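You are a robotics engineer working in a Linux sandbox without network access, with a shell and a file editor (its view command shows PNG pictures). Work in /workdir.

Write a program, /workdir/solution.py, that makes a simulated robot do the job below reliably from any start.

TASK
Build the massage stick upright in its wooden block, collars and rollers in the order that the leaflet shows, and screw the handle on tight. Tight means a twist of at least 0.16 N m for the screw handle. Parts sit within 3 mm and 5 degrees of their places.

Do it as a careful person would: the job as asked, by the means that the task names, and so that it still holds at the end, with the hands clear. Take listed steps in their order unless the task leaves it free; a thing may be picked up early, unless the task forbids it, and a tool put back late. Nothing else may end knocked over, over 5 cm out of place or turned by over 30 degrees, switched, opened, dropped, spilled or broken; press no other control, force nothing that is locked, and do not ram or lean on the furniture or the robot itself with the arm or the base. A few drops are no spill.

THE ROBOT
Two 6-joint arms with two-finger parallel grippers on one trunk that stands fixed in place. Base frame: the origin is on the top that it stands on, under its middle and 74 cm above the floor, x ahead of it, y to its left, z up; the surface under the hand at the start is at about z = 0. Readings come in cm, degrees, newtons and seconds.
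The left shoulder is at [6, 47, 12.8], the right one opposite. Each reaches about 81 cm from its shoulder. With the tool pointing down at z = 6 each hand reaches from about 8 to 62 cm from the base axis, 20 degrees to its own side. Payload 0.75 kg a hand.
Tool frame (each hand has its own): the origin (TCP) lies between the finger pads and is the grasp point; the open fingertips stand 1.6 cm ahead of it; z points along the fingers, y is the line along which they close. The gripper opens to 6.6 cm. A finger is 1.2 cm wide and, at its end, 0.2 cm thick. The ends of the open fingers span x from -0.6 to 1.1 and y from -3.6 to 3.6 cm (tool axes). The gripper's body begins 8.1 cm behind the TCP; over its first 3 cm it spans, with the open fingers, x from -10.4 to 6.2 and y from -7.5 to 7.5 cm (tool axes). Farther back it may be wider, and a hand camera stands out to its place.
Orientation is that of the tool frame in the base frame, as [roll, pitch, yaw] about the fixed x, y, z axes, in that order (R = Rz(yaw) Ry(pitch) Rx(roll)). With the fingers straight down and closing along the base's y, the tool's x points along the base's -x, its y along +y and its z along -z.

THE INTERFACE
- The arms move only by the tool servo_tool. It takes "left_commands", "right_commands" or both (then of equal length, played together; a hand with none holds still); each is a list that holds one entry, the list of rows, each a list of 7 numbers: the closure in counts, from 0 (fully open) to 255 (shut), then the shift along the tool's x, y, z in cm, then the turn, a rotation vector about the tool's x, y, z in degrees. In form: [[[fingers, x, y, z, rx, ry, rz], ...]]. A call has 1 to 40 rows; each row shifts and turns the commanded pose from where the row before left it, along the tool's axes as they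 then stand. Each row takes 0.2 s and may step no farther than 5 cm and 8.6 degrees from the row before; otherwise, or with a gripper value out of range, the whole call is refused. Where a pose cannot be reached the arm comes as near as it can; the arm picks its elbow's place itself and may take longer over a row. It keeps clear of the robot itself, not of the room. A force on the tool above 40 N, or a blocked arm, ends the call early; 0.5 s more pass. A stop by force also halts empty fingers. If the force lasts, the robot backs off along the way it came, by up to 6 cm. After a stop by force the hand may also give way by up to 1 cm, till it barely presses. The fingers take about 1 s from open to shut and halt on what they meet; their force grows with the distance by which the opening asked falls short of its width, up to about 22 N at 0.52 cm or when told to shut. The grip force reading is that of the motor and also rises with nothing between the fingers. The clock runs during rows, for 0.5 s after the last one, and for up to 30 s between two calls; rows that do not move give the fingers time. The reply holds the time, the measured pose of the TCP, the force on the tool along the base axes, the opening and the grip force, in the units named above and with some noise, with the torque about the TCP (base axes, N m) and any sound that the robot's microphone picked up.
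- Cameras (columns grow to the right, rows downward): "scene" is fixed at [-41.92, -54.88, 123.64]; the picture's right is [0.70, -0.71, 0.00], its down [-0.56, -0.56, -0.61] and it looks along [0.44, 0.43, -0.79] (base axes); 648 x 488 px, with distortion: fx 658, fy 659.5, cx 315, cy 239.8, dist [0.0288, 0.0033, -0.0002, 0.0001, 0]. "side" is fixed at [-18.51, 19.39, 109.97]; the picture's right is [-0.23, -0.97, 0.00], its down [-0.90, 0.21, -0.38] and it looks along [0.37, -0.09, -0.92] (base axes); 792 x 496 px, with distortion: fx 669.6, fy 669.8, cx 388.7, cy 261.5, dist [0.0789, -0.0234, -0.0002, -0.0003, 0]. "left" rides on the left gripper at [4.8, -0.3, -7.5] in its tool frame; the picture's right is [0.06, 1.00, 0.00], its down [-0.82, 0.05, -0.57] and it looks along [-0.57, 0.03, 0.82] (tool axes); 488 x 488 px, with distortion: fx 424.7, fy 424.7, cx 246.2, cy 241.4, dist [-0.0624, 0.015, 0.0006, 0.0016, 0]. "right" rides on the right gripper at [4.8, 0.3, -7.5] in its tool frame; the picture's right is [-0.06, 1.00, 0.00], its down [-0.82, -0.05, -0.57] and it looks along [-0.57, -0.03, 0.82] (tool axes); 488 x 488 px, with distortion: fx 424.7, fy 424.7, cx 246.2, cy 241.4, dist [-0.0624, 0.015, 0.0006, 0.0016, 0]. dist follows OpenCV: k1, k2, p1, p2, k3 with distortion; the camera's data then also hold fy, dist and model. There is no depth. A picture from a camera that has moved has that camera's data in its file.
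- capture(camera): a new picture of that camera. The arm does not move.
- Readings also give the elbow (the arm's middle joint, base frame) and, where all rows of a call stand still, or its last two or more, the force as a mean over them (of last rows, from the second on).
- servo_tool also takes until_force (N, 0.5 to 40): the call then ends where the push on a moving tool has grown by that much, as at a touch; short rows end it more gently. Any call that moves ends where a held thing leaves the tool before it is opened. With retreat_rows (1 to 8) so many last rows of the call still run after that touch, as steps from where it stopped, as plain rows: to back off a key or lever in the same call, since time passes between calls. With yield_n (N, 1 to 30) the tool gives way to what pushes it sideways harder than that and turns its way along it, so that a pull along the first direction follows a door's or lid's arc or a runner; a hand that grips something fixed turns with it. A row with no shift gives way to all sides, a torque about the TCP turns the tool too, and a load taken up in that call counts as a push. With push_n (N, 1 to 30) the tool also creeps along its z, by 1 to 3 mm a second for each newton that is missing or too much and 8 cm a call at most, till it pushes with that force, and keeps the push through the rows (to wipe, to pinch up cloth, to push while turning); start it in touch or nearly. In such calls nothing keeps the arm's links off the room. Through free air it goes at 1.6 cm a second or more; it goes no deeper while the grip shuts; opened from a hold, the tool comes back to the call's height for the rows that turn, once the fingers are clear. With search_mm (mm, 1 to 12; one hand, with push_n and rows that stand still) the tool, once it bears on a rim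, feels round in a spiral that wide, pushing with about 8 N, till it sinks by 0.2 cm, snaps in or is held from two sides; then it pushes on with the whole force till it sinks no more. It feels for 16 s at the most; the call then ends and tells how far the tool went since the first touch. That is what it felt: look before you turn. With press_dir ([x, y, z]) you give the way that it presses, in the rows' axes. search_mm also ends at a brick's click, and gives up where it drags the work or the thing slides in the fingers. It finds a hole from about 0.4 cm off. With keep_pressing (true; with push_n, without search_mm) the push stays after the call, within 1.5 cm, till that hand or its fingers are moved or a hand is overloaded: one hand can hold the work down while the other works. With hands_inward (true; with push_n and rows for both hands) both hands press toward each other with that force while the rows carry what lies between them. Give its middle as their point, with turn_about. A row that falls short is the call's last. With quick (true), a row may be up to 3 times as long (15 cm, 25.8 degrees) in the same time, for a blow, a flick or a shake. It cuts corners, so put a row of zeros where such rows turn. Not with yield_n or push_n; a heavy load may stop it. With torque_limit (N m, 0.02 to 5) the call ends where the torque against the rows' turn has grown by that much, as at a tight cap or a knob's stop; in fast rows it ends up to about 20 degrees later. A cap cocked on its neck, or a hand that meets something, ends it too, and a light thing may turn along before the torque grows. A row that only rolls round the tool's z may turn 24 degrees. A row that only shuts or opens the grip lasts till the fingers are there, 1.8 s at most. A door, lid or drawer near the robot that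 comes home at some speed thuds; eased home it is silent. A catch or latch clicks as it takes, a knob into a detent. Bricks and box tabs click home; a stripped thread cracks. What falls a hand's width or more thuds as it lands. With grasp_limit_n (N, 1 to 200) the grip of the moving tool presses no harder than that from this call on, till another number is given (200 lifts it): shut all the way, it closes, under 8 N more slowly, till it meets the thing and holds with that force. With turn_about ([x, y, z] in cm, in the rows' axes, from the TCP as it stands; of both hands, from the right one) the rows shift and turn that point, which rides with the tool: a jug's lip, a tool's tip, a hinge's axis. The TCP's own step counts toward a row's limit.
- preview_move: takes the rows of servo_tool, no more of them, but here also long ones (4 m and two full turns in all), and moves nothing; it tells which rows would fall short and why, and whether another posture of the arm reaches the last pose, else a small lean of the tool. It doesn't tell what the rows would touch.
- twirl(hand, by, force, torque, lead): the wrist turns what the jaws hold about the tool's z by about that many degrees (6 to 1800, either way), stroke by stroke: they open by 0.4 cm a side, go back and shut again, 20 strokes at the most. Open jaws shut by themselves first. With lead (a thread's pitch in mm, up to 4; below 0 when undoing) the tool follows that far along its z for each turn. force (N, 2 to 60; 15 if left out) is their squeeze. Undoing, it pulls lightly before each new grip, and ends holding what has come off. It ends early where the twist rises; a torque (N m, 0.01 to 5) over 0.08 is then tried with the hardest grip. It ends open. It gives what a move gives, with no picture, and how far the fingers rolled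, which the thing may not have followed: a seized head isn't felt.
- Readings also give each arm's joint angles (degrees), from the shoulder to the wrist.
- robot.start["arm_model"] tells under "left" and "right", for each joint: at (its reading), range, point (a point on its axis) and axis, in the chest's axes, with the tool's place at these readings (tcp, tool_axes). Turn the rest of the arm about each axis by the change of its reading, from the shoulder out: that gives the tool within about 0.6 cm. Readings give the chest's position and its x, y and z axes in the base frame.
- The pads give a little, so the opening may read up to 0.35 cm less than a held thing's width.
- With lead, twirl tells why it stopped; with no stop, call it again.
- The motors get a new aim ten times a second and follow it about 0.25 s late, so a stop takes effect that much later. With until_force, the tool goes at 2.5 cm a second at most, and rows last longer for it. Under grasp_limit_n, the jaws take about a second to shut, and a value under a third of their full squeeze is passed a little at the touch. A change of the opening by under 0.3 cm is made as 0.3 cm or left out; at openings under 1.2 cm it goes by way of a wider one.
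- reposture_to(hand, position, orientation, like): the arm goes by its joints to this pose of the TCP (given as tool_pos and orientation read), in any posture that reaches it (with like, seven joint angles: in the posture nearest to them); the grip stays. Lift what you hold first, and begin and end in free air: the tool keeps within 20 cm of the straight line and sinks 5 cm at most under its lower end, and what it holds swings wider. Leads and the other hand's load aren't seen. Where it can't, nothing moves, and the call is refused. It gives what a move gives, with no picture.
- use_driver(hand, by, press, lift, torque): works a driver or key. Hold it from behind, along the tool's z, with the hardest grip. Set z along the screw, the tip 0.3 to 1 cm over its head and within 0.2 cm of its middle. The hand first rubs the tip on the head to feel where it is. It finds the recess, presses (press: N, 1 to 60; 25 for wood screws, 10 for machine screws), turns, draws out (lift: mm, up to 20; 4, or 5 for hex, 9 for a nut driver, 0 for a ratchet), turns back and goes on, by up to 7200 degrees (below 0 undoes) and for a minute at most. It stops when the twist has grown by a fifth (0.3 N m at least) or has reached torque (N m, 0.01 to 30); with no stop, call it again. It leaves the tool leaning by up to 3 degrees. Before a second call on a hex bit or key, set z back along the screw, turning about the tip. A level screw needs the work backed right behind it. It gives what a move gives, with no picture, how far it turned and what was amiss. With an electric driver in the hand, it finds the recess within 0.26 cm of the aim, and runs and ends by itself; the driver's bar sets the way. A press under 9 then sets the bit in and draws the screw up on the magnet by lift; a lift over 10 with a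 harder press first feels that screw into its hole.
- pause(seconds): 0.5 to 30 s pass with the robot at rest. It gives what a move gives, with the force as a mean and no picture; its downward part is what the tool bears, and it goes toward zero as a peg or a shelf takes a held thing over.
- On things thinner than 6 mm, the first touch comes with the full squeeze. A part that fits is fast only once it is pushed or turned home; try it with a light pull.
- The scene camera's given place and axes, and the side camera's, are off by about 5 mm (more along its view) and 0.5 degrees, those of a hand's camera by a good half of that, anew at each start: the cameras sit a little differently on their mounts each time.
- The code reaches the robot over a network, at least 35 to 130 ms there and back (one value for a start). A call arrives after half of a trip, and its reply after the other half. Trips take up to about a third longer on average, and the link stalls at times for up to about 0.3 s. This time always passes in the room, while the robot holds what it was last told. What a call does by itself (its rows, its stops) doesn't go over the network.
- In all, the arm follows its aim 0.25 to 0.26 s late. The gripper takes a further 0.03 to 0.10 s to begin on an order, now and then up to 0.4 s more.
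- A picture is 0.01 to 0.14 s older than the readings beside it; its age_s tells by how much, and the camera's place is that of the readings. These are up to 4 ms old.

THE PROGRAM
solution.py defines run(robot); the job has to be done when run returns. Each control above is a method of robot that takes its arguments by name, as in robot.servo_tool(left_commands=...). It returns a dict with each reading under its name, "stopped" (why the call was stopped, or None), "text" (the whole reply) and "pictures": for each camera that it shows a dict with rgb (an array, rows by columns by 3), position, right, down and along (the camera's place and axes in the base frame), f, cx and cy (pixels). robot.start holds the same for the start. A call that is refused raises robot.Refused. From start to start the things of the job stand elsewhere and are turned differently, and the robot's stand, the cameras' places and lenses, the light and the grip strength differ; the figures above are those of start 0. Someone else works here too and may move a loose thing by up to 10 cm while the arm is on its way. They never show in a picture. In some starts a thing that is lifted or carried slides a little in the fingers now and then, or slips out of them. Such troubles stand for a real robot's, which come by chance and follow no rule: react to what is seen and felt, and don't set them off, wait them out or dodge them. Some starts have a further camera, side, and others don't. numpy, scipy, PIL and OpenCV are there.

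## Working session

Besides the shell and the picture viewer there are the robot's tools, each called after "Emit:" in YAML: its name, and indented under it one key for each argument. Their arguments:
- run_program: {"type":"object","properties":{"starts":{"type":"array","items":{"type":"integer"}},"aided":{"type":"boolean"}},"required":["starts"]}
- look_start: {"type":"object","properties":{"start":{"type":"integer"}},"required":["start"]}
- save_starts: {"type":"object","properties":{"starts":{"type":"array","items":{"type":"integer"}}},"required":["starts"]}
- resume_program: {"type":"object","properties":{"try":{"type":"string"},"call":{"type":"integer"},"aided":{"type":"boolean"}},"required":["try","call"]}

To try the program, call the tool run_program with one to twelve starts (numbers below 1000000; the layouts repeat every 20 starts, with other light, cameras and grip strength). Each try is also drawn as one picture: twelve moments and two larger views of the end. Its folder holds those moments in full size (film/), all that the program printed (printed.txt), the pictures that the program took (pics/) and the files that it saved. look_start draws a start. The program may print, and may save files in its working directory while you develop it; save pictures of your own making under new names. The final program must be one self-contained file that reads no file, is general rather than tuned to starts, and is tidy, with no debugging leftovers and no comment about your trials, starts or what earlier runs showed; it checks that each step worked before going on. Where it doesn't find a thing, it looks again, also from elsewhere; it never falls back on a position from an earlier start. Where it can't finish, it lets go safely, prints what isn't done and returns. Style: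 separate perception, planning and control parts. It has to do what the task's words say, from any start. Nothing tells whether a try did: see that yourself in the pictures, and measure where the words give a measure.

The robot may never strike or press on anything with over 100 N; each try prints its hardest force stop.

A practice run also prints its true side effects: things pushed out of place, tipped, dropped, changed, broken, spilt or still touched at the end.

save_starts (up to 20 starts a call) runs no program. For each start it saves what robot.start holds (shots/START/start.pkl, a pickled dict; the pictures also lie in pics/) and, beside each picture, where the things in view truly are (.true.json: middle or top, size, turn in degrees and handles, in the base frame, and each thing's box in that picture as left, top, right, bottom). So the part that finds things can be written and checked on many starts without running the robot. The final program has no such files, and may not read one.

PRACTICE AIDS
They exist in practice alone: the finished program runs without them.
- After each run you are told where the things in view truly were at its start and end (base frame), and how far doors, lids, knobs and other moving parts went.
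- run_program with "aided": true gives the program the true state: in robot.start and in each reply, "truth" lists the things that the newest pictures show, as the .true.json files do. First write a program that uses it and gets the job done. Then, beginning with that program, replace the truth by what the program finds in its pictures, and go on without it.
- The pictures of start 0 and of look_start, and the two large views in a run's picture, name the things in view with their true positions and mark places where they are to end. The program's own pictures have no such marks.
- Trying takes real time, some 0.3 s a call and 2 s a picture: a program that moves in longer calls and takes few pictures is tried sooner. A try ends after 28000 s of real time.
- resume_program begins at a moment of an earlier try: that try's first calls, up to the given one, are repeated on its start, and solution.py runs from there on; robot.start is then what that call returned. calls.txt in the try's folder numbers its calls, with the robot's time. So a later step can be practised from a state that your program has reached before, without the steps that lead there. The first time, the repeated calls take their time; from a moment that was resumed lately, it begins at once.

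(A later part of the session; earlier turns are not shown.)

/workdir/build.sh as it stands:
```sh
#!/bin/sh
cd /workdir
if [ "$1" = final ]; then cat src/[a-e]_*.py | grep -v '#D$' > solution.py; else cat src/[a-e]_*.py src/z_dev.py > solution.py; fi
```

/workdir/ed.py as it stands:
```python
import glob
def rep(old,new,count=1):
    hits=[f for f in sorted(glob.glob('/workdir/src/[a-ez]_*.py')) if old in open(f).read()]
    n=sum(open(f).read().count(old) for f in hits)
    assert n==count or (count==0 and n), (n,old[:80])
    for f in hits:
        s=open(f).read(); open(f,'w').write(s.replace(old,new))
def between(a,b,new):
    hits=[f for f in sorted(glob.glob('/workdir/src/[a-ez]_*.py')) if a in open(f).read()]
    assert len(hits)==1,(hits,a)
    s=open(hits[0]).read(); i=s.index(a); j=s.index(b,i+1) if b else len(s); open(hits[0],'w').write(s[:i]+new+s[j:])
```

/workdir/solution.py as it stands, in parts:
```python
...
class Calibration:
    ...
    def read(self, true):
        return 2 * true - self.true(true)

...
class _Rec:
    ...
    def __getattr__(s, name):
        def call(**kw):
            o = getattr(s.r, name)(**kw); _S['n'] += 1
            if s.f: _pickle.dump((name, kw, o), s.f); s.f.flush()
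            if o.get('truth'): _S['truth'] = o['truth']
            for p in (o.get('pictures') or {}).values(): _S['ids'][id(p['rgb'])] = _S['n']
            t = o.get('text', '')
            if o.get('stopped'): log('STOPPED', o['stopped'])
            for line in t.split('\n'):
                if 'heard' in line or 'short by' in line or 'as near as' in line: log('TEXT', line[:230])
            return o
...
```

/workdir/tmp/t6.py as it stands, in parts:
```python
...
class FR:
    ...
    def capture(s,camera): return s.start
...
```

```bash
cd /workdir && grep -rl "side effect" runs --include=*.txt | head; grep -h "^\[[0-9]*\] GAP" runs/*/log.txt | cut -c1-140; for r in 45 57 49 43; do echo == $r; grep "twist\|regrip\|STOPPED" runs/022_start$r/log.txt | tail -22 | cut -c1-175; done
```

```text
[560] GAP 0.12 [([13.4, 0.0, 31.5], -34.0, 0)] [([13.4, 0.0, 14.6], -99.0, 0)]
[699] GAP 0.15 [([13.5, 10.0, 31.5], -59.0, 0)] [([13.5, 10.0, 14.6], -97.0, 0)]
[667] GAP 0.17 [([13.5, 4.9, 31.5], -65.0, 0)] [([13.5, 4.9, 14.6], -122.0, 0)]
[584] GAP 0.27 [([13.4, 0.2, 31.5], -69.0, 0)] [([13.4, 0.2, 14.6], -122.0, 0)]
[640] GAP 0.25 [([13.3, 9.4, 31.5], 146.0, 0)] [([13.3, 9.4, 14.6], -93.0, 0)]
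[696] GAP 0.13 [([13.5, 5.0, 31.5], -104.0, 0)] [([13.5, 5.0, 14.6], -113.0, 0)]
[434] GAP None [([20.7, 17.4, 1.7], 152.0, 92)] [([13.5, 0.0, 14.6], -91.0, 0)]
[716] GAP 0.13 [([13.4, 0.0, 31.5], 142.0, 0)] [([13.4, 0.1, 14.6], -97.0, 0)]
[660] GAP 0.18 [([13.4, 9.9, 31.5], -37.0, 0)] [([13.4, 9.9, 14.6], -100.0, 0)]
[754] GAP 0.18 [([13.5, 9.6, 31.5], -40.0, 0)] [([13.5, 9.6, 14.6], -94.0, 0)]
[763] GAP 0.13 [([13.5, 5.2, 31.5], -43.0, 0)] [([13.5, 5.2, 14.6], -113.0, 0)]
== 45
[599]       twist [0.06 0.02] -0.01 [1.9 2.4 5. ] 2.85 2.76
[602]     regrip handle[13.87 10.17 31.55][ 0.02 -0.01  1.  ]q0.68 [ 0.04  0.19 -0.25] [([13.7, 10.1, 31.6], -18.0, 1)] [([13.5, 10.0, 14.6], -98.0, 1)] [([13.5, 10.0, 2.3], -
[605]       twist [ 0.07 -0.04] -0.04 [1.2 4.1 3.5] 2.83 2.76
[608]     regrip handle[13.85 10.04 31.51][ 0.02 -0.01  1.  ]q0.70 [ 0.03  0.07 -0.04] [([13.7, 10.0, 31.6], -70.0, 0)] [([13.5, 10.0, 14.6], -98.0, 0)] [([13.5, 10.0, 2.3], -
[611]       twist [0.08 0.03] 0.01 [1.2 3.8 5.2] 2.83 2.76
[614]     regrip handle[13.9  10.06 31.45][0.01 0.   1.  ]q0.71 [ 0.08  0.09 -0.06] [([13.6, 10.1, 31.6], -122.0, 0)] [([13.5, 10.0, 14.6], -98.0, 0)] [([13.5, 10.0, 2.3], -90
[617]       twist [0.11 0.04] 0.04 [0.3 2.7 4.2] 2.85 2.76
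[620]     regrip handle[13.79 10.11 31.48][ 0.02 -0.01  1.  ]q0.73 [-0.03  0.13  0.03] [([13.6, 10.1, 31.6], -175.0, 0)] [([13.5, 10.0, 14.6], -98.0, 0)] [([13.5, 10.0, 2.3], 
[623]       twist [ 0.1  -0.02] -0.02 [1.6 4.7 6. ] 2.83 2.76
[626]     regrip handle[13.79 10.01 31.45][ 0.02 -0.02  1.  ]q0.71 [-0.03  0.04 -0.04] [([13.6, 9.9, 31.6], 134.0, 0)] [([13.5, 9.9, 14.6], -98.0, 0)] [([13.5, 10.0, 2.3], -90
[629]       twist [0.05 0.04] -0.02 [1.1 2.2 3.9] 2.83 2.74
[632]     regrip handle[13.77 10.16 31.33][ 0.03 -0.02  1.  ]q0.73 [-0.05  0.18 -0.11] [([13.6, 10.1, 31.5], 82.0, 0)] [([13.5, 10.0, 14.6], -98.0, 0)] [([13.5, 10.0, 2.3], -9
[635]       twist [0.09 0.04] 0.02 [1.4 3.8 4.8] 2.83 2.74
[638]     regrip handle[13.73 10.08 31.34][ 0.03 -0.02  1.  ]q0.74 [-0.09  0.1   0.01] [([13.6, 10.0, 31.5], 30.0, 0)] [([13.5, 10.0, 14.6], -98.0, 0)] [([13.5, 10.0, 2.3], -9
[641]       twist [0.24 0.15] 0.15 [1.7 4.1 4.9] 2.83 2.74
[644]     regrip handle[13.71 10.03 31.36][0. 0. 1.]q0.74 [-0.12  0.05  0.01] [([13.5, 10.0, 31.5], -22.0, 0)] [([13.4, 10.0, 14.6], -98.0, 0)] [([13.5, 10.0, 2.3], -90.0, 0)]
[647]       twist [0.34 0.27] 0.27 [2.5 3.5 5.7] 2.83 2.74
[648]       twist [0.32 0.13] 0.13 [3.5 5.1 6.5] 2.83 2.74
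[649]       twist [0.37 0.24] 0.24 [2.6 4.7 5.4] 2.83 2.74
[650]       twist [0.39 0.27] 0.27 [2.3 5.6 5.1] 2.83 2.74
[651]       twist [0.39 0.2 ] 0.20 [1.  5.3 5.8] 2.83 2.74
[652]       twist [0.4  0.33] 0.33 [2.3 5.4 5.3] 2.83 2.74
== 57
[712]       twist [0.08 0.07] 0.01 [1.9 3.4 3.3] 2.84 2.76
[715]     regrip handle[13.93  5.15 31.46][0.01 0.   1.  ]q0.83 [ 0.03  0.26 -0.03] [([13.6, 5.2, 31.6], -30.0, 0)] [([13.5, 5.2, 14.6], -99.0, 0)] [([13.4, 5.1, 2.3], -90.0, 
[718]       twist [0.06 0.03] -0.01 [1.5 2.9 4.2] 2.84 2.76
[721]     regrip handle[13.97  5.16 31.45][0.01 0.   1.  ]q0.85 [ 0.06  0.26 -0.01] [([13.6, 5.2, 31.6], -98.0, 1)] [([13.5, 5.2, 14.6], -99.0, 1)] [([13.4, 5.1, 2.3], -90.0, 
[724]       twist [0.06 0.1 ] -0.01 [1.7 3.  4.2] 2.84 2.74
[727]     regrip handle[14.1   5.17 31.39][0.02 0.   1.  ]q0.86 [ 0.2   0.28 -0.06] [([13.8, 5.2, 31.6], -166.0, 1)] [([13.6, 5.2, 14.6], -100.0, 1)] [([13.4, 5.1, 2.3], -90.0
[730]       twist [0.07 0.11] 0.00 [1.8 4.2 4.8] 2.84 2.74
[733]     regrip handle[13.92  5.07 31.35][0.01 0.   1.  ]q0.84 [ 0.02  0.17 -0.04] [([13.6, 5.2, 31.6], 125.0, 0)] [([13.5, 5.1, 14.6], -100.0, 0)] [([13.4, 5.1, 2.3], -90.0,
[736]       twist [0.1  0.15] 0.03 [2.1 4.1 4.1] 2.84 2.74
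[739]     regrip handle[14.01  5.09 31.38][ 0.01 -0.    1.  ]q0.87 [0.1  0.19 0.03] [([13.7, 5.2, 31.5], 57.0, 0)] [([13.5, 5.1, 14.6], -100.0, 0)] [([13.4, 5.1, 2.3], -90.0, 
[742]       twist [0.13 0.15] 0.06 [1.  2.2 5.5] 2.84 2.72
[745]     regrip handle[14.03  5.03 31.34][ 0.01 -0.    1.  ]q0.85 [ 0.12  0.13 -0.04] [([13.7, 5.1, 31.5], -11.0, 1)] [([13.5, 5.1, 14.6], -101.0, 1)] [([13.4, 5.1, 2.3], -90
[747] STOPPED stopped in row 6 (right hand): the torque grew by the amount asked; the commanded pose is now the measured one
[747]       twist [-0.26 -0.08] -0.33 [-1.7 -2.6 -2.6] 2.84 2.64
[748]       twist [0.24 0.12] 0.07 [2.3 3.  4.8] 2.84 2.64
[749]       twist [0.35 0.25] 0.20 [2.6 4.9 4.6] 2.84 2.62
[750]       twist [0.37 0.28] 0.23 [2.1 5.5 5. ] 2.84 2.6
[751]       twist [0.37 0.24] 0.18 [0.5 4.7 4.4] 2.84 2.6
[752]       twist [0.36 0.3 ] 0.24 [2.3 5.  4.6] 2.84 2.6
[753]       twist [0.52 0.25] 0.20 [1.2 5.8 4.7] 2.84 2.6
[754]       twist [0.54 0.34] 0.29 [1.4 5.6 5.1] 2.84 2.6
[755]       twist [0.54 0.47] 0.41 [2.5 4.5 4.8] 2.84 2.6
== 49
[690]       twist [0.1  0.07] 0.04 [1.6 3.7 5.5] 2.83 2.88
[693]     regrip handle[13.16 10.4  31.55][0.01 0.02 1.  ]q0.99 [ 0.19  0.08 -0.01] [([13.7, 10.2, 31.7], -3.0, 1)] [([13.6, 9.8, 14.6], -93.0, 1)] [([13.5, 9.7, 2.3], -90.0, 
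[696]       twist [0.06 0.08] 0.00 [1.3 2.4 5.7] 2.83 2.88
[699]     regrip handle[13.15 10.39 31.55][0.01 0.02 1.  ]q0.99 [0.18 0.07 0.  ] [([13.7, 10.1, 31.6], -52.0, 1)] [([13.6, 9.8, 14.6], -93.0, 1)] [([13.5, 9.7, 2.3], -90.0, 0)
[702]       twist [ 0.07 -0.06] -0.10 [1.3 3.  6. ] 2.83 2.88
[705]     regrip handle[13.27 10.37 31.55][0.02 0.02 1.  ]q0.97 [0.29 0.05 0.  ] [([13.8, 10.1, 31.6], -101.0, 1)] [([13.6, 9.8, 14.6], -93.0, 1)] [([13.5, 9.7, 2.3], -90.0, 0
[708]       twist [ 0.06 -0.07] -0.11 [0.6 2.  4.3] 2.85 2.88
[711]     regrip handle[13.33 10.48 31.46][0.02 0.02 1.  ]q0.97 [ 0.35  0.16 -0.09] [([13.8, 10.2, 31.6], -149.0, 1)] [([13.6, 9.9, 14.6], -93.0, 1)] [([13.5, 9.7, 2.3], -90.0
[714]       twist [ 0.06 -0.02] -0.06 [1.1 2.9 4.4] 2.83 2.88
[717]     regrip handle[13.19 10.45 31.5 ][0.01 0.03 1.  ]q0.97 [0.22 0.13 0.05] [([13.7, 10.2, 31.6], 162.0, 1)] [([13.6, 9.9, 14.6], -93.0, 1)] [([13.5, 9.7, 2.3], -90.0, 0)
[720]       twist [0.07 0.06] 0.01 [0.9 3.2 5.2] 2.85 2.88
[723]     regrip handle[13.18 10.4  31.47][0.01 0.02 1.  ]q1.00 [ 0.2   0.08 -0.03] [([13.7, 10.2, 31.6], 113.0, 1)] [([13.6, 9.8, 14.6], -93.0, 1)] [([13.5, 9.7, 2.3], -90.0,
[726]       twist [0.07 0.02] -0.02 [1.7 2.8 6.1] 2.83 2.88
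[729]     regrip handle[13.11 10.45 31.46][0.01 0.02 1.  ]q0.97 [ 0.13  0.13 -0.01] [([13.7, 10.2, 31.6], 64.0, 1)] [([13.6, 9.9, 14.6], -93.0, 1)] [([13.5, 9.7, 2.3], -90.0, 
[732]       twist [ 0.05 -0.02] -0.05 [0.5 4.  3.9] 2.83 2.88
[735]     regrip handle[13.2  10.46 31.43][0.01 0.02 1.  ]q0.97 [ 0.22  0.14 -0.03] [([13.7, 10.2, 31.5], 16.0, 1)] [([13.6, 9.9, 14.6], -93.0, 1)] [([13.5, 9.7, 2.3], -90.0, 
[738]       twist [0.25 0.22] 0.19 [0.9 5.  5.9] 2.83 2.88
[741]     regrip handle[13.03 10.32 31.39][0.01 0.02 1.  ]q0.99 [ 0.05  0.   -0.05] [([13.5, 10.1, 31.5], -32.0, 1)] [([13.5, 9.8, 14.6], -93.0, 1)] [([13.5, 9.7, 2.3], -90.0,
[743]       twist [0.35 0.13] 0.11 [2.9 3.4 7.1] 2.83 2.88
[744]       twist [0.33 0.3 ] 0.27 [1.8 5.1 6.9] 2.83 2.88
[745]       twist [0.35 0.28] 0.25 [1.7 4.9 8.6] 2.83 2.88
[746]       twist [0.4  0.41] 0.34 [2.2 3.9 8.9] 2.83 2.88
== 43
[661]       twist [0.04 0.08] -0.01 [1.1 2.5 2.8] 2.86 2.87
[664]     regrip handle[13.05  0.22 31.66][0. 0. 1.]q0.88 [-0.12  0.12 -0.01] [([13.5, 0.1, 31.7], -49.0, 0)] [([13.4, 0.1, 14.6], -94.0, 0)] [([13.5, 0.0, 2.3], -90.0, 0)]
[667]       twist [ 0.05 -0.02] -0.08 [1.8 2.2 4. ] 2.84 2.87
[670]     regrip handle[13.09  0.25 31.63][0.01 0.   1.  ]q0.87 [-0.09  0.14 -0.02] [([13.5, 0.1, 31.7], -132.0, 0)] [([13.4, 0.1, 14.6], -94.0, 0)] [([13.5, 0.0, 2.3], -90.0,
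[673]       twist [0.02 0.1 ] -0.03 [0.3 2.5 3.8] 2.83 2.87
[676]     regrip handle[13.06  0.16 31.59][ 0. -0.  1.]q0.89 [-0.12  0.06 -0.05] [([13.4, 0.1, 31.6], 144.0, 0)] [([13.4, 0.0, 14.6], -94.0, 0)] [([13.5, 0.0, 2.3], -90.0, 0)]
[678]       twist [0.06 0.03] -0.03 [0.  3.  3.6] 2.86 2.87
[681]     regrip handle[13.18  0.25 31.57][0.01 0.   1.  ]q0.91 [-0.    0.14 -0.02] [([13.6, 0.1, 31.6], 61.0, 0)] [([13.5, 0.1, 14.6], -94.0, 0)] [([13.5, 0.0, 2.3], -90.0, 0
[684]       twist [0.06 0.08] 0.01 [1.8 3.9 2.5] 2.86 2.87
[687]     regrip handle[13.06  0.19 31.53][ 0. -0.  1.]q0.89 [-0.11  0.08 -0.04] [([13.5, 0.0, 31.6], -23.0, 0)] [([13.4, 0.0, 14.6], -94.0, 0)] [([13.5, 0.0, 2.3], -90.0, 0)]
[690]       twist [0.06 0.19] 0.01 [1.4 4.4 3.3] 2.84 2.87
[693]     regrip handle[13.04  0.15 31.48][ 0. -0.  1.]q0.93 [-0.13  0.04 -0.04] [([13.5, 0.0, 31.5], -107.0, 0)] [([13.4, 0.0, 14.6], -94.0, 0)] [([13.5, 0.0, 2.3], -90.0, 0)
[696]       twist [0.09 0.1 ] 0.04 [0.8 3.6 3.1] 2.83 2.87
[699]     regrip handle[13.1   0.17 31.49][ 0.01 -0.    1.  ]q0.88 [-0.08  0.07  0.  ] [([13.5, 0.0, 31.5], 170.0, 0)] [([13.4, 0.0, 14.6], -94.0, 0)] [([13.5, 0.0, 2.3], -90.
[702] STOPPED stopped in row 11 (right hand): the torque grew by the amount asked; the commanded pose is now the measured one
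[702]       twist [-0.35 -0.24] -0.40 [-0.4 -2.8 -1.3] 2.86 2.87
[703]       twist [0.36 0.22] 0.15 [2.3 3.2 3.5] 2.84 2.87
[704]       twist [0.35 0.35] 0.28 [2.1 4.3 3.4] 2.86 2.87
[705]       twist [0.38 0.3 ] 0.23 [1.9 3.9 2.8] 2.86 2.87
[706]       twist [0.49 0.37] 0.30 [1.8 4.2 4.2] 2.84 2.87
[707]       twist [0.56 0.32] 0.26 [1.8 3.3 2.7] 2.83 2.87
[708]       twist [0.63 0.4 ] 0.34 [2.1 3.5 3.4] 2.83 2.88
```

```bash
cd /workdir && python - <<'EOF'
from ed import *
rep("""if 'heard' in line or 'short by' in line or 'as near as' in line: log""","""if name != 'preview_move' and ('heard' in line or 'short by' in line or 'as near as' in line): log""")
EOF
./build.sh && python -c "import ast;ast.parse(open('solution.py').read())" && cp -r src tmp/src_v4
```

```text
(no output)
```

Emit:
run_program:
  starts: [41,42,44,46,47,48]
  aided: true

```text
start 41: the program ran to its end; ended at 920 s after 639 calls; force stops 0; side effects: none; picture: runs/023_start41/film.png
truly, at the start (base frame, cm): end collar middle [3.9, 13.0, 0.5], turned -55.0 degrees; knobbly roller middle [-2.9, 28.9, 1.2], turned 17.0 degrees; smooth roller middle [25.1, -7.8, 1.2], turned -16.0 degrees; ribbed roller middle [12.8, 18.1, 1.2], turned -96.0 degrees; ribbed roller middle [27.6, 8.7, 1.2], turned 119.0 degrees; smooth roller middle [7.3, 28.6, 1.2], turned 178.0 degrees; knobbly roller middle [2.3, -31.0, 1.2], turned 158.0 degrees; end collar middle [19.5, 28.2, 0.5], turned -143.0 degrees; screw handle middle [17.4, -12.7, 1.7], turned -130.0 degrees; handled rod middle [13.5, 5.0, 14.6], turned -90.0 degrees; wooden block middle [13.5, 5.0, 2.3], turned -90.0 degrees; leaflet middle [44.6, 32.4, 13.3], turned -82.0 degrees
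truly, at the end (base frame, cm): end collar middle [13.6, 5.0, 26.1], turned -87.0 degrees; knobbly roller middle [13.6, 5.0, 12.4], turned 154.0 degrees; smooth roller middle [13.6, 5.0, 22.0], turned -132.0 degrees; ribbed roller middle [13.6, 5.0, 17.2], turned -101.0 degrees; ribbed roller middle [13.5, 5.1, 19.6], turned 88.0 degrees; smooth roller middle [13.5, 5.0, 14.8], turned -138.0 degrees; knobbly roller middle [13.6, 5.1, 24.4], turned -36.0 degrees; end collar middle [13.6, 5.0, 10.7], turned -78.0 degrees; screw handle middle [13.6, 5.0, 31.5], turned -79.0 degrees; leaflet middle [44.6, 32.4, 13.3], turned -82.0 degrees; handled rod middle [13.6, 5.0, 14.6], turned -112.0 degrees
[50] ORDER cksrrskch
[102] SETBACK the knobbly has swung in the fingers
[352] SETBACK the handle is no longer where it was
[394]    GAP 0.88 [13.08  5.14 27.36] [([13.4, 4.9, 32.2], -57.0, 0)]
[410] STROKE 156.98 88.98
[608] STOPPED stopped in row 9 (right hand): the torque grew by the amount asked; the commanded pose is now the measured one
[631] TURNED 2253.76 True
[637] GAP 0.18 [([13.6, 5.0, 31.5], -79.0, 0)] [([13.6, 5.0, 14.6], -112.0, 0)]
The stick is built and its handle is tight.
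[639] END real 2783.23 cpu 71.29

start 42: the program ran to its end; ended at 919 s after 630 calls; force stops 0; side effects: none; picture: runs/023_start42/film.png
truly, at the start (base frame, cm): end collar middle [29.8, -3.9, 0.5], turned -162.0 degrees; knobbly roller middle [-1.9, 31.0, 1.2], turned 47.0 degrees; smooth roller middle [12.5, -35.8, 1.2], turned -161.0 degrees; ribbed roller middle [12.0, 19.0, 1.2], turned 145.0 degrees; ribbed roller middle [24.9, -19.8, 1.2], turned -69.0 degrees; smooth roller middle [22.9, 22.1, 1.2], turned 166.0 degrees; knobbly roller middle [0.4, -21.2, 1.2], turned 110.0 degrees; end collar middle [23.4, 15.3, 0.5], turned 61.0 degrees; screw handle middle [14.1, -21.9, 1.7], turned 133.0 degrees; leaflet middle [42.6, 24.7, 13.3], turned -77.0 degrees
truly, at the end (base frame, cm): end collar middle [13.4, 5.1, 10.7], turned 141.0 degrees; knobbly roller middle [13.5, 5.0, 24.4], turned -20.0 degrees; smooth roller middle [13.5, 5.1, 22.0], turned 9.0 degrees; ribbed roller middle [13.4, 5.0, 17.2], turned 103.0 degrees; ribbed roller middle [13.5, 5.0, 19.6], turned 152.0 degrees; smooth roller middle [13.4, 5.0, 14.8], turned 31.0 degrees; knobbly roller middle [13.4, 5.1, 12.4], turned -15.0 degrees; end collar middle [13.4, 5.1, 26.1], turned 51.0 degrees; screw handle middle [13.4, 5.1, 31.5], turned -48.0 degrees; leaflet middle [42.6, 24.7, 13.3], turned -77.0 degrees; handled rod middle [13.4, 5.1, 14.6], turned -95.0 degrees
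[48] ORDER cksrrskch
[274] SETBACK the smooth has swung in the fingers
[409]    GAP 0.90 [13.09  4.89 27.48] [([13.3, 4.9, 32.2], -43.0, 0)]
[423] STROKE 156.95 88.95
[618] STOPPED stopped in row 11 (right hand): the torque grew by the amount asked; the commanded pose is now the measured one
[622] TURNED 2130.86 True
[628] GAP 0.15 [([13.4, 5.1, 31.5], -48.0, 0)] [([13.4, 5.1, 14.6], -95.0, 0)]
The stick is built and its handle is tight.
[630] END real 2846.96 cpu 82.27

start 44: the program ran to its end; ended at 1021 s after 713 calls; force stops 0; side effects: none; picture: runs/023_start44/film.png
truly, at the start (base frame, cm): end collar middle [17.7, -22.5, 0.5], turned 114.0 degrees; knobbly roller middle [24.5, 19.6, 1.2], turned 59.0 degrees; smooth roller middle [14.8, -1.2, 1.2], turned -149.0 degrees; ribbed roller middle [21.4, 41.9, 1.2], turned -26.0 degrees; ribbed roller middle [22.0, -9.7, 1.2], turned -53.0 degrees; smooth roller middle [13.0, 29.2, 1.2], turned 69.0 degrees; knobbly roller middle [5.1, -30.9, 1.2], turned 129.0 degrees; end collar middle [5.6, 22.9, 0.5], turned -118.0 degrees; screw handle middle [8.3, -21.0, 1.7], turned -161.0 degrees; leaflet middle [43.2, 31.5, 13.3], turned -99.0 degrees
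truly, at the end (base frame, cm): end collar middle [12.8, 10.2, 26.1], turned 16.0 degrees; knobbly roller middle [12.8, 10.2, 12.4], turned -53.0 degrees; smooth roller middle [12.8, 10.2, 22.0], turned 134.0 degrees; ribbed roller middle [12.8, 10.3, 17.2], turned 118.0 degrees; ribbed roller middle [12.8, 10.2, 19.6], turned -83.0 degrees; smooth roller middle [12.8, 10.2, 14.8], turned -46.0 degrees; knobbly roller middle [12.8, 10.2, 24.4], turned -150.0 degrees; end collar middle [12.8, 10.3, 10.7], turned 147.0 degrees; screw handle middle [12.8, 10.2, 31.5], turned -102.0 degrees; leaflet middle [43.2, 31.5, 13.3], turned -99.0 degrees; handled rod middle [12.8, 10.2, 14.6], turned -151.0 degrees; wooden block middle [12.9, 10.2, 2.3], turned -91.0 degrees
[46] ORDER cksrrskch
[321] STOPPED stopped in row 18 (right hand): the held thing left the tool; the commanded pose is now the measured one
[322] SETBACK the right arm was stopped: stopped in row 18 (right hand): the held thing left the tool; the commanded pose is now the measured one
[329] SETBACK the collar is not on the rod
[400]    GAP 0.85 [13.56 10.26 27.31] [([13.4, 9.9, 32.2], -42.0, 0)]
[415] STROKE 143.39 91.39
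[657] STOPPED stopped in row 15 (right hand): the torque grew by the amount asked; the commanded pose is now the measured one
[672] STOPPED stopped in row 1 (right hand): the arm was blocked; the commanded pose is now the measured one
[682] STOPPED stopped in row 1 (right hand): the arm was blocked; the commanded pose is now the measured one
[705] TURNED 2441.32 True
[711] GAP 0.20 [([12.8, 10.2, 31.5], -102.0, 0)] [([12.8, 10.2, 14.6], -151.0, 0)]
The stick is built and its handle is tight.
[713] END real 3567.26 cpu 80.85

start 46: the program ran to its end; ended at 1129 s after 737 calls; force stops 0; side effects: none; picture: runs/023_start46/film.png
truly, at the start (base frame, cm): end collar middle [9.3, -15.8, 0.5], turned 76.0 degrees; knobbly roller middle [19.3, 32.3, 1.2], turned -70.0 degrees; smooth roller middle [17.7, -3.4, 1.2], turned -2.0 degrees; ribbed roller middle [12.7, 31.1, 1.2], turned -175.0 degrees; ribbed roller middle [22.7, -31.8, 1.2], turned -177.0 degrees; smooth roller middle [-0.9, 31.4, 1.2], turned -53.0 degrees; knobbly roller middle [9.5, -25.3, 1.2], turned 11.0 degrees; end collar middle [1.2, 8.6, 0.5], turned -157.0 degrees; screw handle middle [10.9, -9.7, 1.7], turned -2.0 degrees; leaflet middle [38.8, 27.8, 13.3], turned -95.0 degrees
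truly, at the end (base frame, cm): end collar middle [13.4, 10.3, 26.1], turned 37.0 degrees; knobbly roller middle [13.4, 10.3, 24.4], turned -28.0 degrees; smooth roller middle [13.4, 10.3, 22.0], turned 47.0 degrees; ribbed roller middle [13.5, 10.3, 17.2], turned 24.0 degrees; ribbed roller middle [13.4, 10.3, 19.6], turned 34.0 degrees; smooth roller middle [13.4, 10.3, 14.8], turned -148.0 degrees; knobbly roller middle [13.5, 10.3, 12.4], turned -163.0 degrees; end collar middle [13.4, 10.3, 10.7], turned -157.0 degrees; screw handle middle [13.4, 10.3, 31.5], turned -78.0 degrees; leaflet middle [38.8, 27.8, 13.3], turned -95.0 degrees; handled rod middle [13.4, 10.3, 14.6], turned -111.0 degrees; wooden block middle [13.4, 10.2, 2.3], turned -90.0 degrees
[46] ORDER cksrrskch
[100] STOPPED stopped in row 15 (left hand): the held thing left the tool; the commanded pose is now the measured one
[101] SETBACK the left arm was stopped: stopped in row 15 (left hand): the held thing left the tool; the commanded pose is now the measured one
[108] SETBACK the knobbly is not on the rod
[321] SETBACK the knobbly had to be laid elsewhere
[395] SETBACK the handle is no longer where it was
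[437]    GAP 0.83 [13.68 10.1  27.39] [([13.5, 9.9, 32.2], -56.0, 0)]
[452] STROKE 143.25 91.25
[718] STOPPED stopped in row 6 (right hand): the torque grew by the amount asked; the commanded pose is now the measured one
[729] TURNED 2188.88 True
[735] GAP 0.15 [([13.4, 10.3, 31.5], -78.0, 0)] [([13.4, 10.3, 14.6], -111.0, 0)]
The stick is built and its handle is tight.
[737] END real 3544.14 cpu 101.10

start 47: the program ran to its end; ended at 1013 s after 708 calls; force stops 0; side effects: none; picture: runs/023_start47/film.png
truly, at the start (base frame, cm): end collar middle [4.7, -12.0, 0.5], turned -49.0 degrees; knobbly roller middle [31.9, 11.0, 1.2], turned 78.0 degrees; smooth roller middle [3.6, -32.7, 1.2], turned -112.0 degrees; ribbed roller middle [2.7, 29.2, 1.2], turned 91.0 degrees; ribbed roller middle [13.6, -17.7, 1.2], turned -32.0 degrees; smooth roller middle [-5.0, 25.6, 1.2], turned -31.0 degrees; knobbly roller middle [27.2, -22.1, 1.2], turned -138.0 degrees; end collar middle [3.2, 23.3, 0.5], turned 94.0 degrees; screw handle middle [28.8, -1.1, 1.7], turned -76.0 degrees; leaflet middle [40.5, 40.2, 13.3], turned -85.0 degrees
truly, at the end (base frame, cm): end collar middle [13.9, 10.1, 26.1], turned 68.0 degrees; knobbly roller middle [13.9, 10.1, 12.4], turned 70.0 degrees; smooth roller middle [13.9, 10.0, 22.0], turned -49.0 degrees; ribbed roller middle [13.9, 10.0, 17.2], turned -56.0 degrees; ribbed roller middle [13.9, 10.1, 19.6], turned 138.0 degrees; smooth roller middle [13.9, 10.1, 14.8], turned -173.0 degrees; knobbly roller middle [13.9, 10.0, 24.4], turned 59.0 degrees; end collar middle [13.9, 10.1, 10.7], turned 161.0 degrees; screw handle middle [13.9, 10.1, 31.5], turned -121.0 degrees; leaflet middle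 [40.5, 40.2, 13.3], turned -85.0 degrees; handled rod middle [13.9, 10.1, 14.6], turned -157.0 degrees; wooden block middle [13.8, 10.0, 2.3], turned -90.0 degrees
[50] ORDER cksrrskch
[55] SETBACK the collar is no longer where it was
[383]    GAP 0.90 [12.7   9.86 27.39] [([13.5, 9.8, 32.2], -55.0, 0)]
[398] STROKE 144.30 92.30
[653] STOPPED stopped in row 5 (right hand): the torque grew by the amount asked; the commanded pose is now the measured one
[700] TURNED 2447.50 True
[706] GAP 0.20 [([13.9, 10.1, 31.5], -121.0, 0)] [([13.9, 10.1, 14.6], -157.0, 0)]
The stick is built and its handle is tight.
[708] END real 3506.25 cpu 77.32

start 48: the program ran to its end; ended at 956 s after 665 calls; force stops 0; side effects: none; picture: runs/023_start48/film.png
truly, at the start (base frame, cm): end collar middle [11.7, 27.7, 0.5], turned -97.0 degrees; knobbly roller middle [-3.2, 8.7, 1.2], turned -164.0 degrees; smooth roller middle [25.5, 9.5, 1.2], turned -145.0 degrees; ribbed roller middle [-3.4, 17.1, 1.2], turned 148.0 degrees; ribbed roller middle [19.3, -2.0, 1.2], turned 81.0 degrees; smooth roller middle [5.4, 21.0, 1.2], turned -60.0 degrees; knobbly roller middle [5.6, -16.3, 1.2], turned -134.0 degrees; end collar middle [15.8, 33.2, 0.5], turned 62.0 degrees; screw handle middle [14.7, -17.1, 1.7], turned 129.0 degrees; handled rod middle [13.5, 10.0, 14.6], turned -90.0 degrees; wooden block middle [13.5, 10.0, 2.3], turned -90.0 degrees; leaflet middle [37.8, 41.1, 13.3], turned -86.0 degrees
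truly, at the end (base frame, cm): end collar middle [13.4, 10.0, 26.1], turned -175.0 degrees; knobbly roller middle [13.4, 10.0, 12.4], turned -171.0 degrees; smooth roller middle [13.4, 10.0, 14.8], turned -109.0 degrees; ribbed roller middle [13.4, 9.9, 17.2], turned 66.0 degrees; ribbed roller middle [13.4, 10.0, 19.6], turned 21.0 degrees; smooth roller middle [13.4, 10.0, 22.0], turned -94.0 degrees; knobbly roller middle [13.4, 10.0, 24.4], turned -72.0 degrees; end collar middle [13.4, 10.0, 10.7], turned -38.0 degrees; screw handle middle [13.4, 10.0, 31.5], turned -69.0 degrees; leaflet middle [37.8, 41.1, 13.3], turned -86.0 degrees; handled rod middle [13.4, 10.0, 14.6], turned -109.0 degrees; wooden block middle [13.5, 10.0, 2.3], turned -90.0 degrees
[50] ORDER cksrrskch
[379]    GAP 0.90 [13.31 10.07 27.4 ] [([13.5, 10.0, 32.2], -50.0, 0)]
[394] STROKE 143.79 91.79
[648] STOPPED stopped in row 4 (right hand): the torque grew by the amount asked; the commanded pose is now the measured one
[656] TEXT right hand out of reach, approached as far as the arm can: row 1 (row 1: the arm can't take that pose from this posture; short by 0.0 cm and 3.0 degrees)
[657] TURNED 2167.08 True
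[663] GAP 0.13 [([13.4, 10.0, 31.5], -69.0, 0)] [([13.4, 10.0, 14.6], -109.0, 0)]
The stick is built and its handle is tight.
[665] END real 3092.41 cpu 80.02
```

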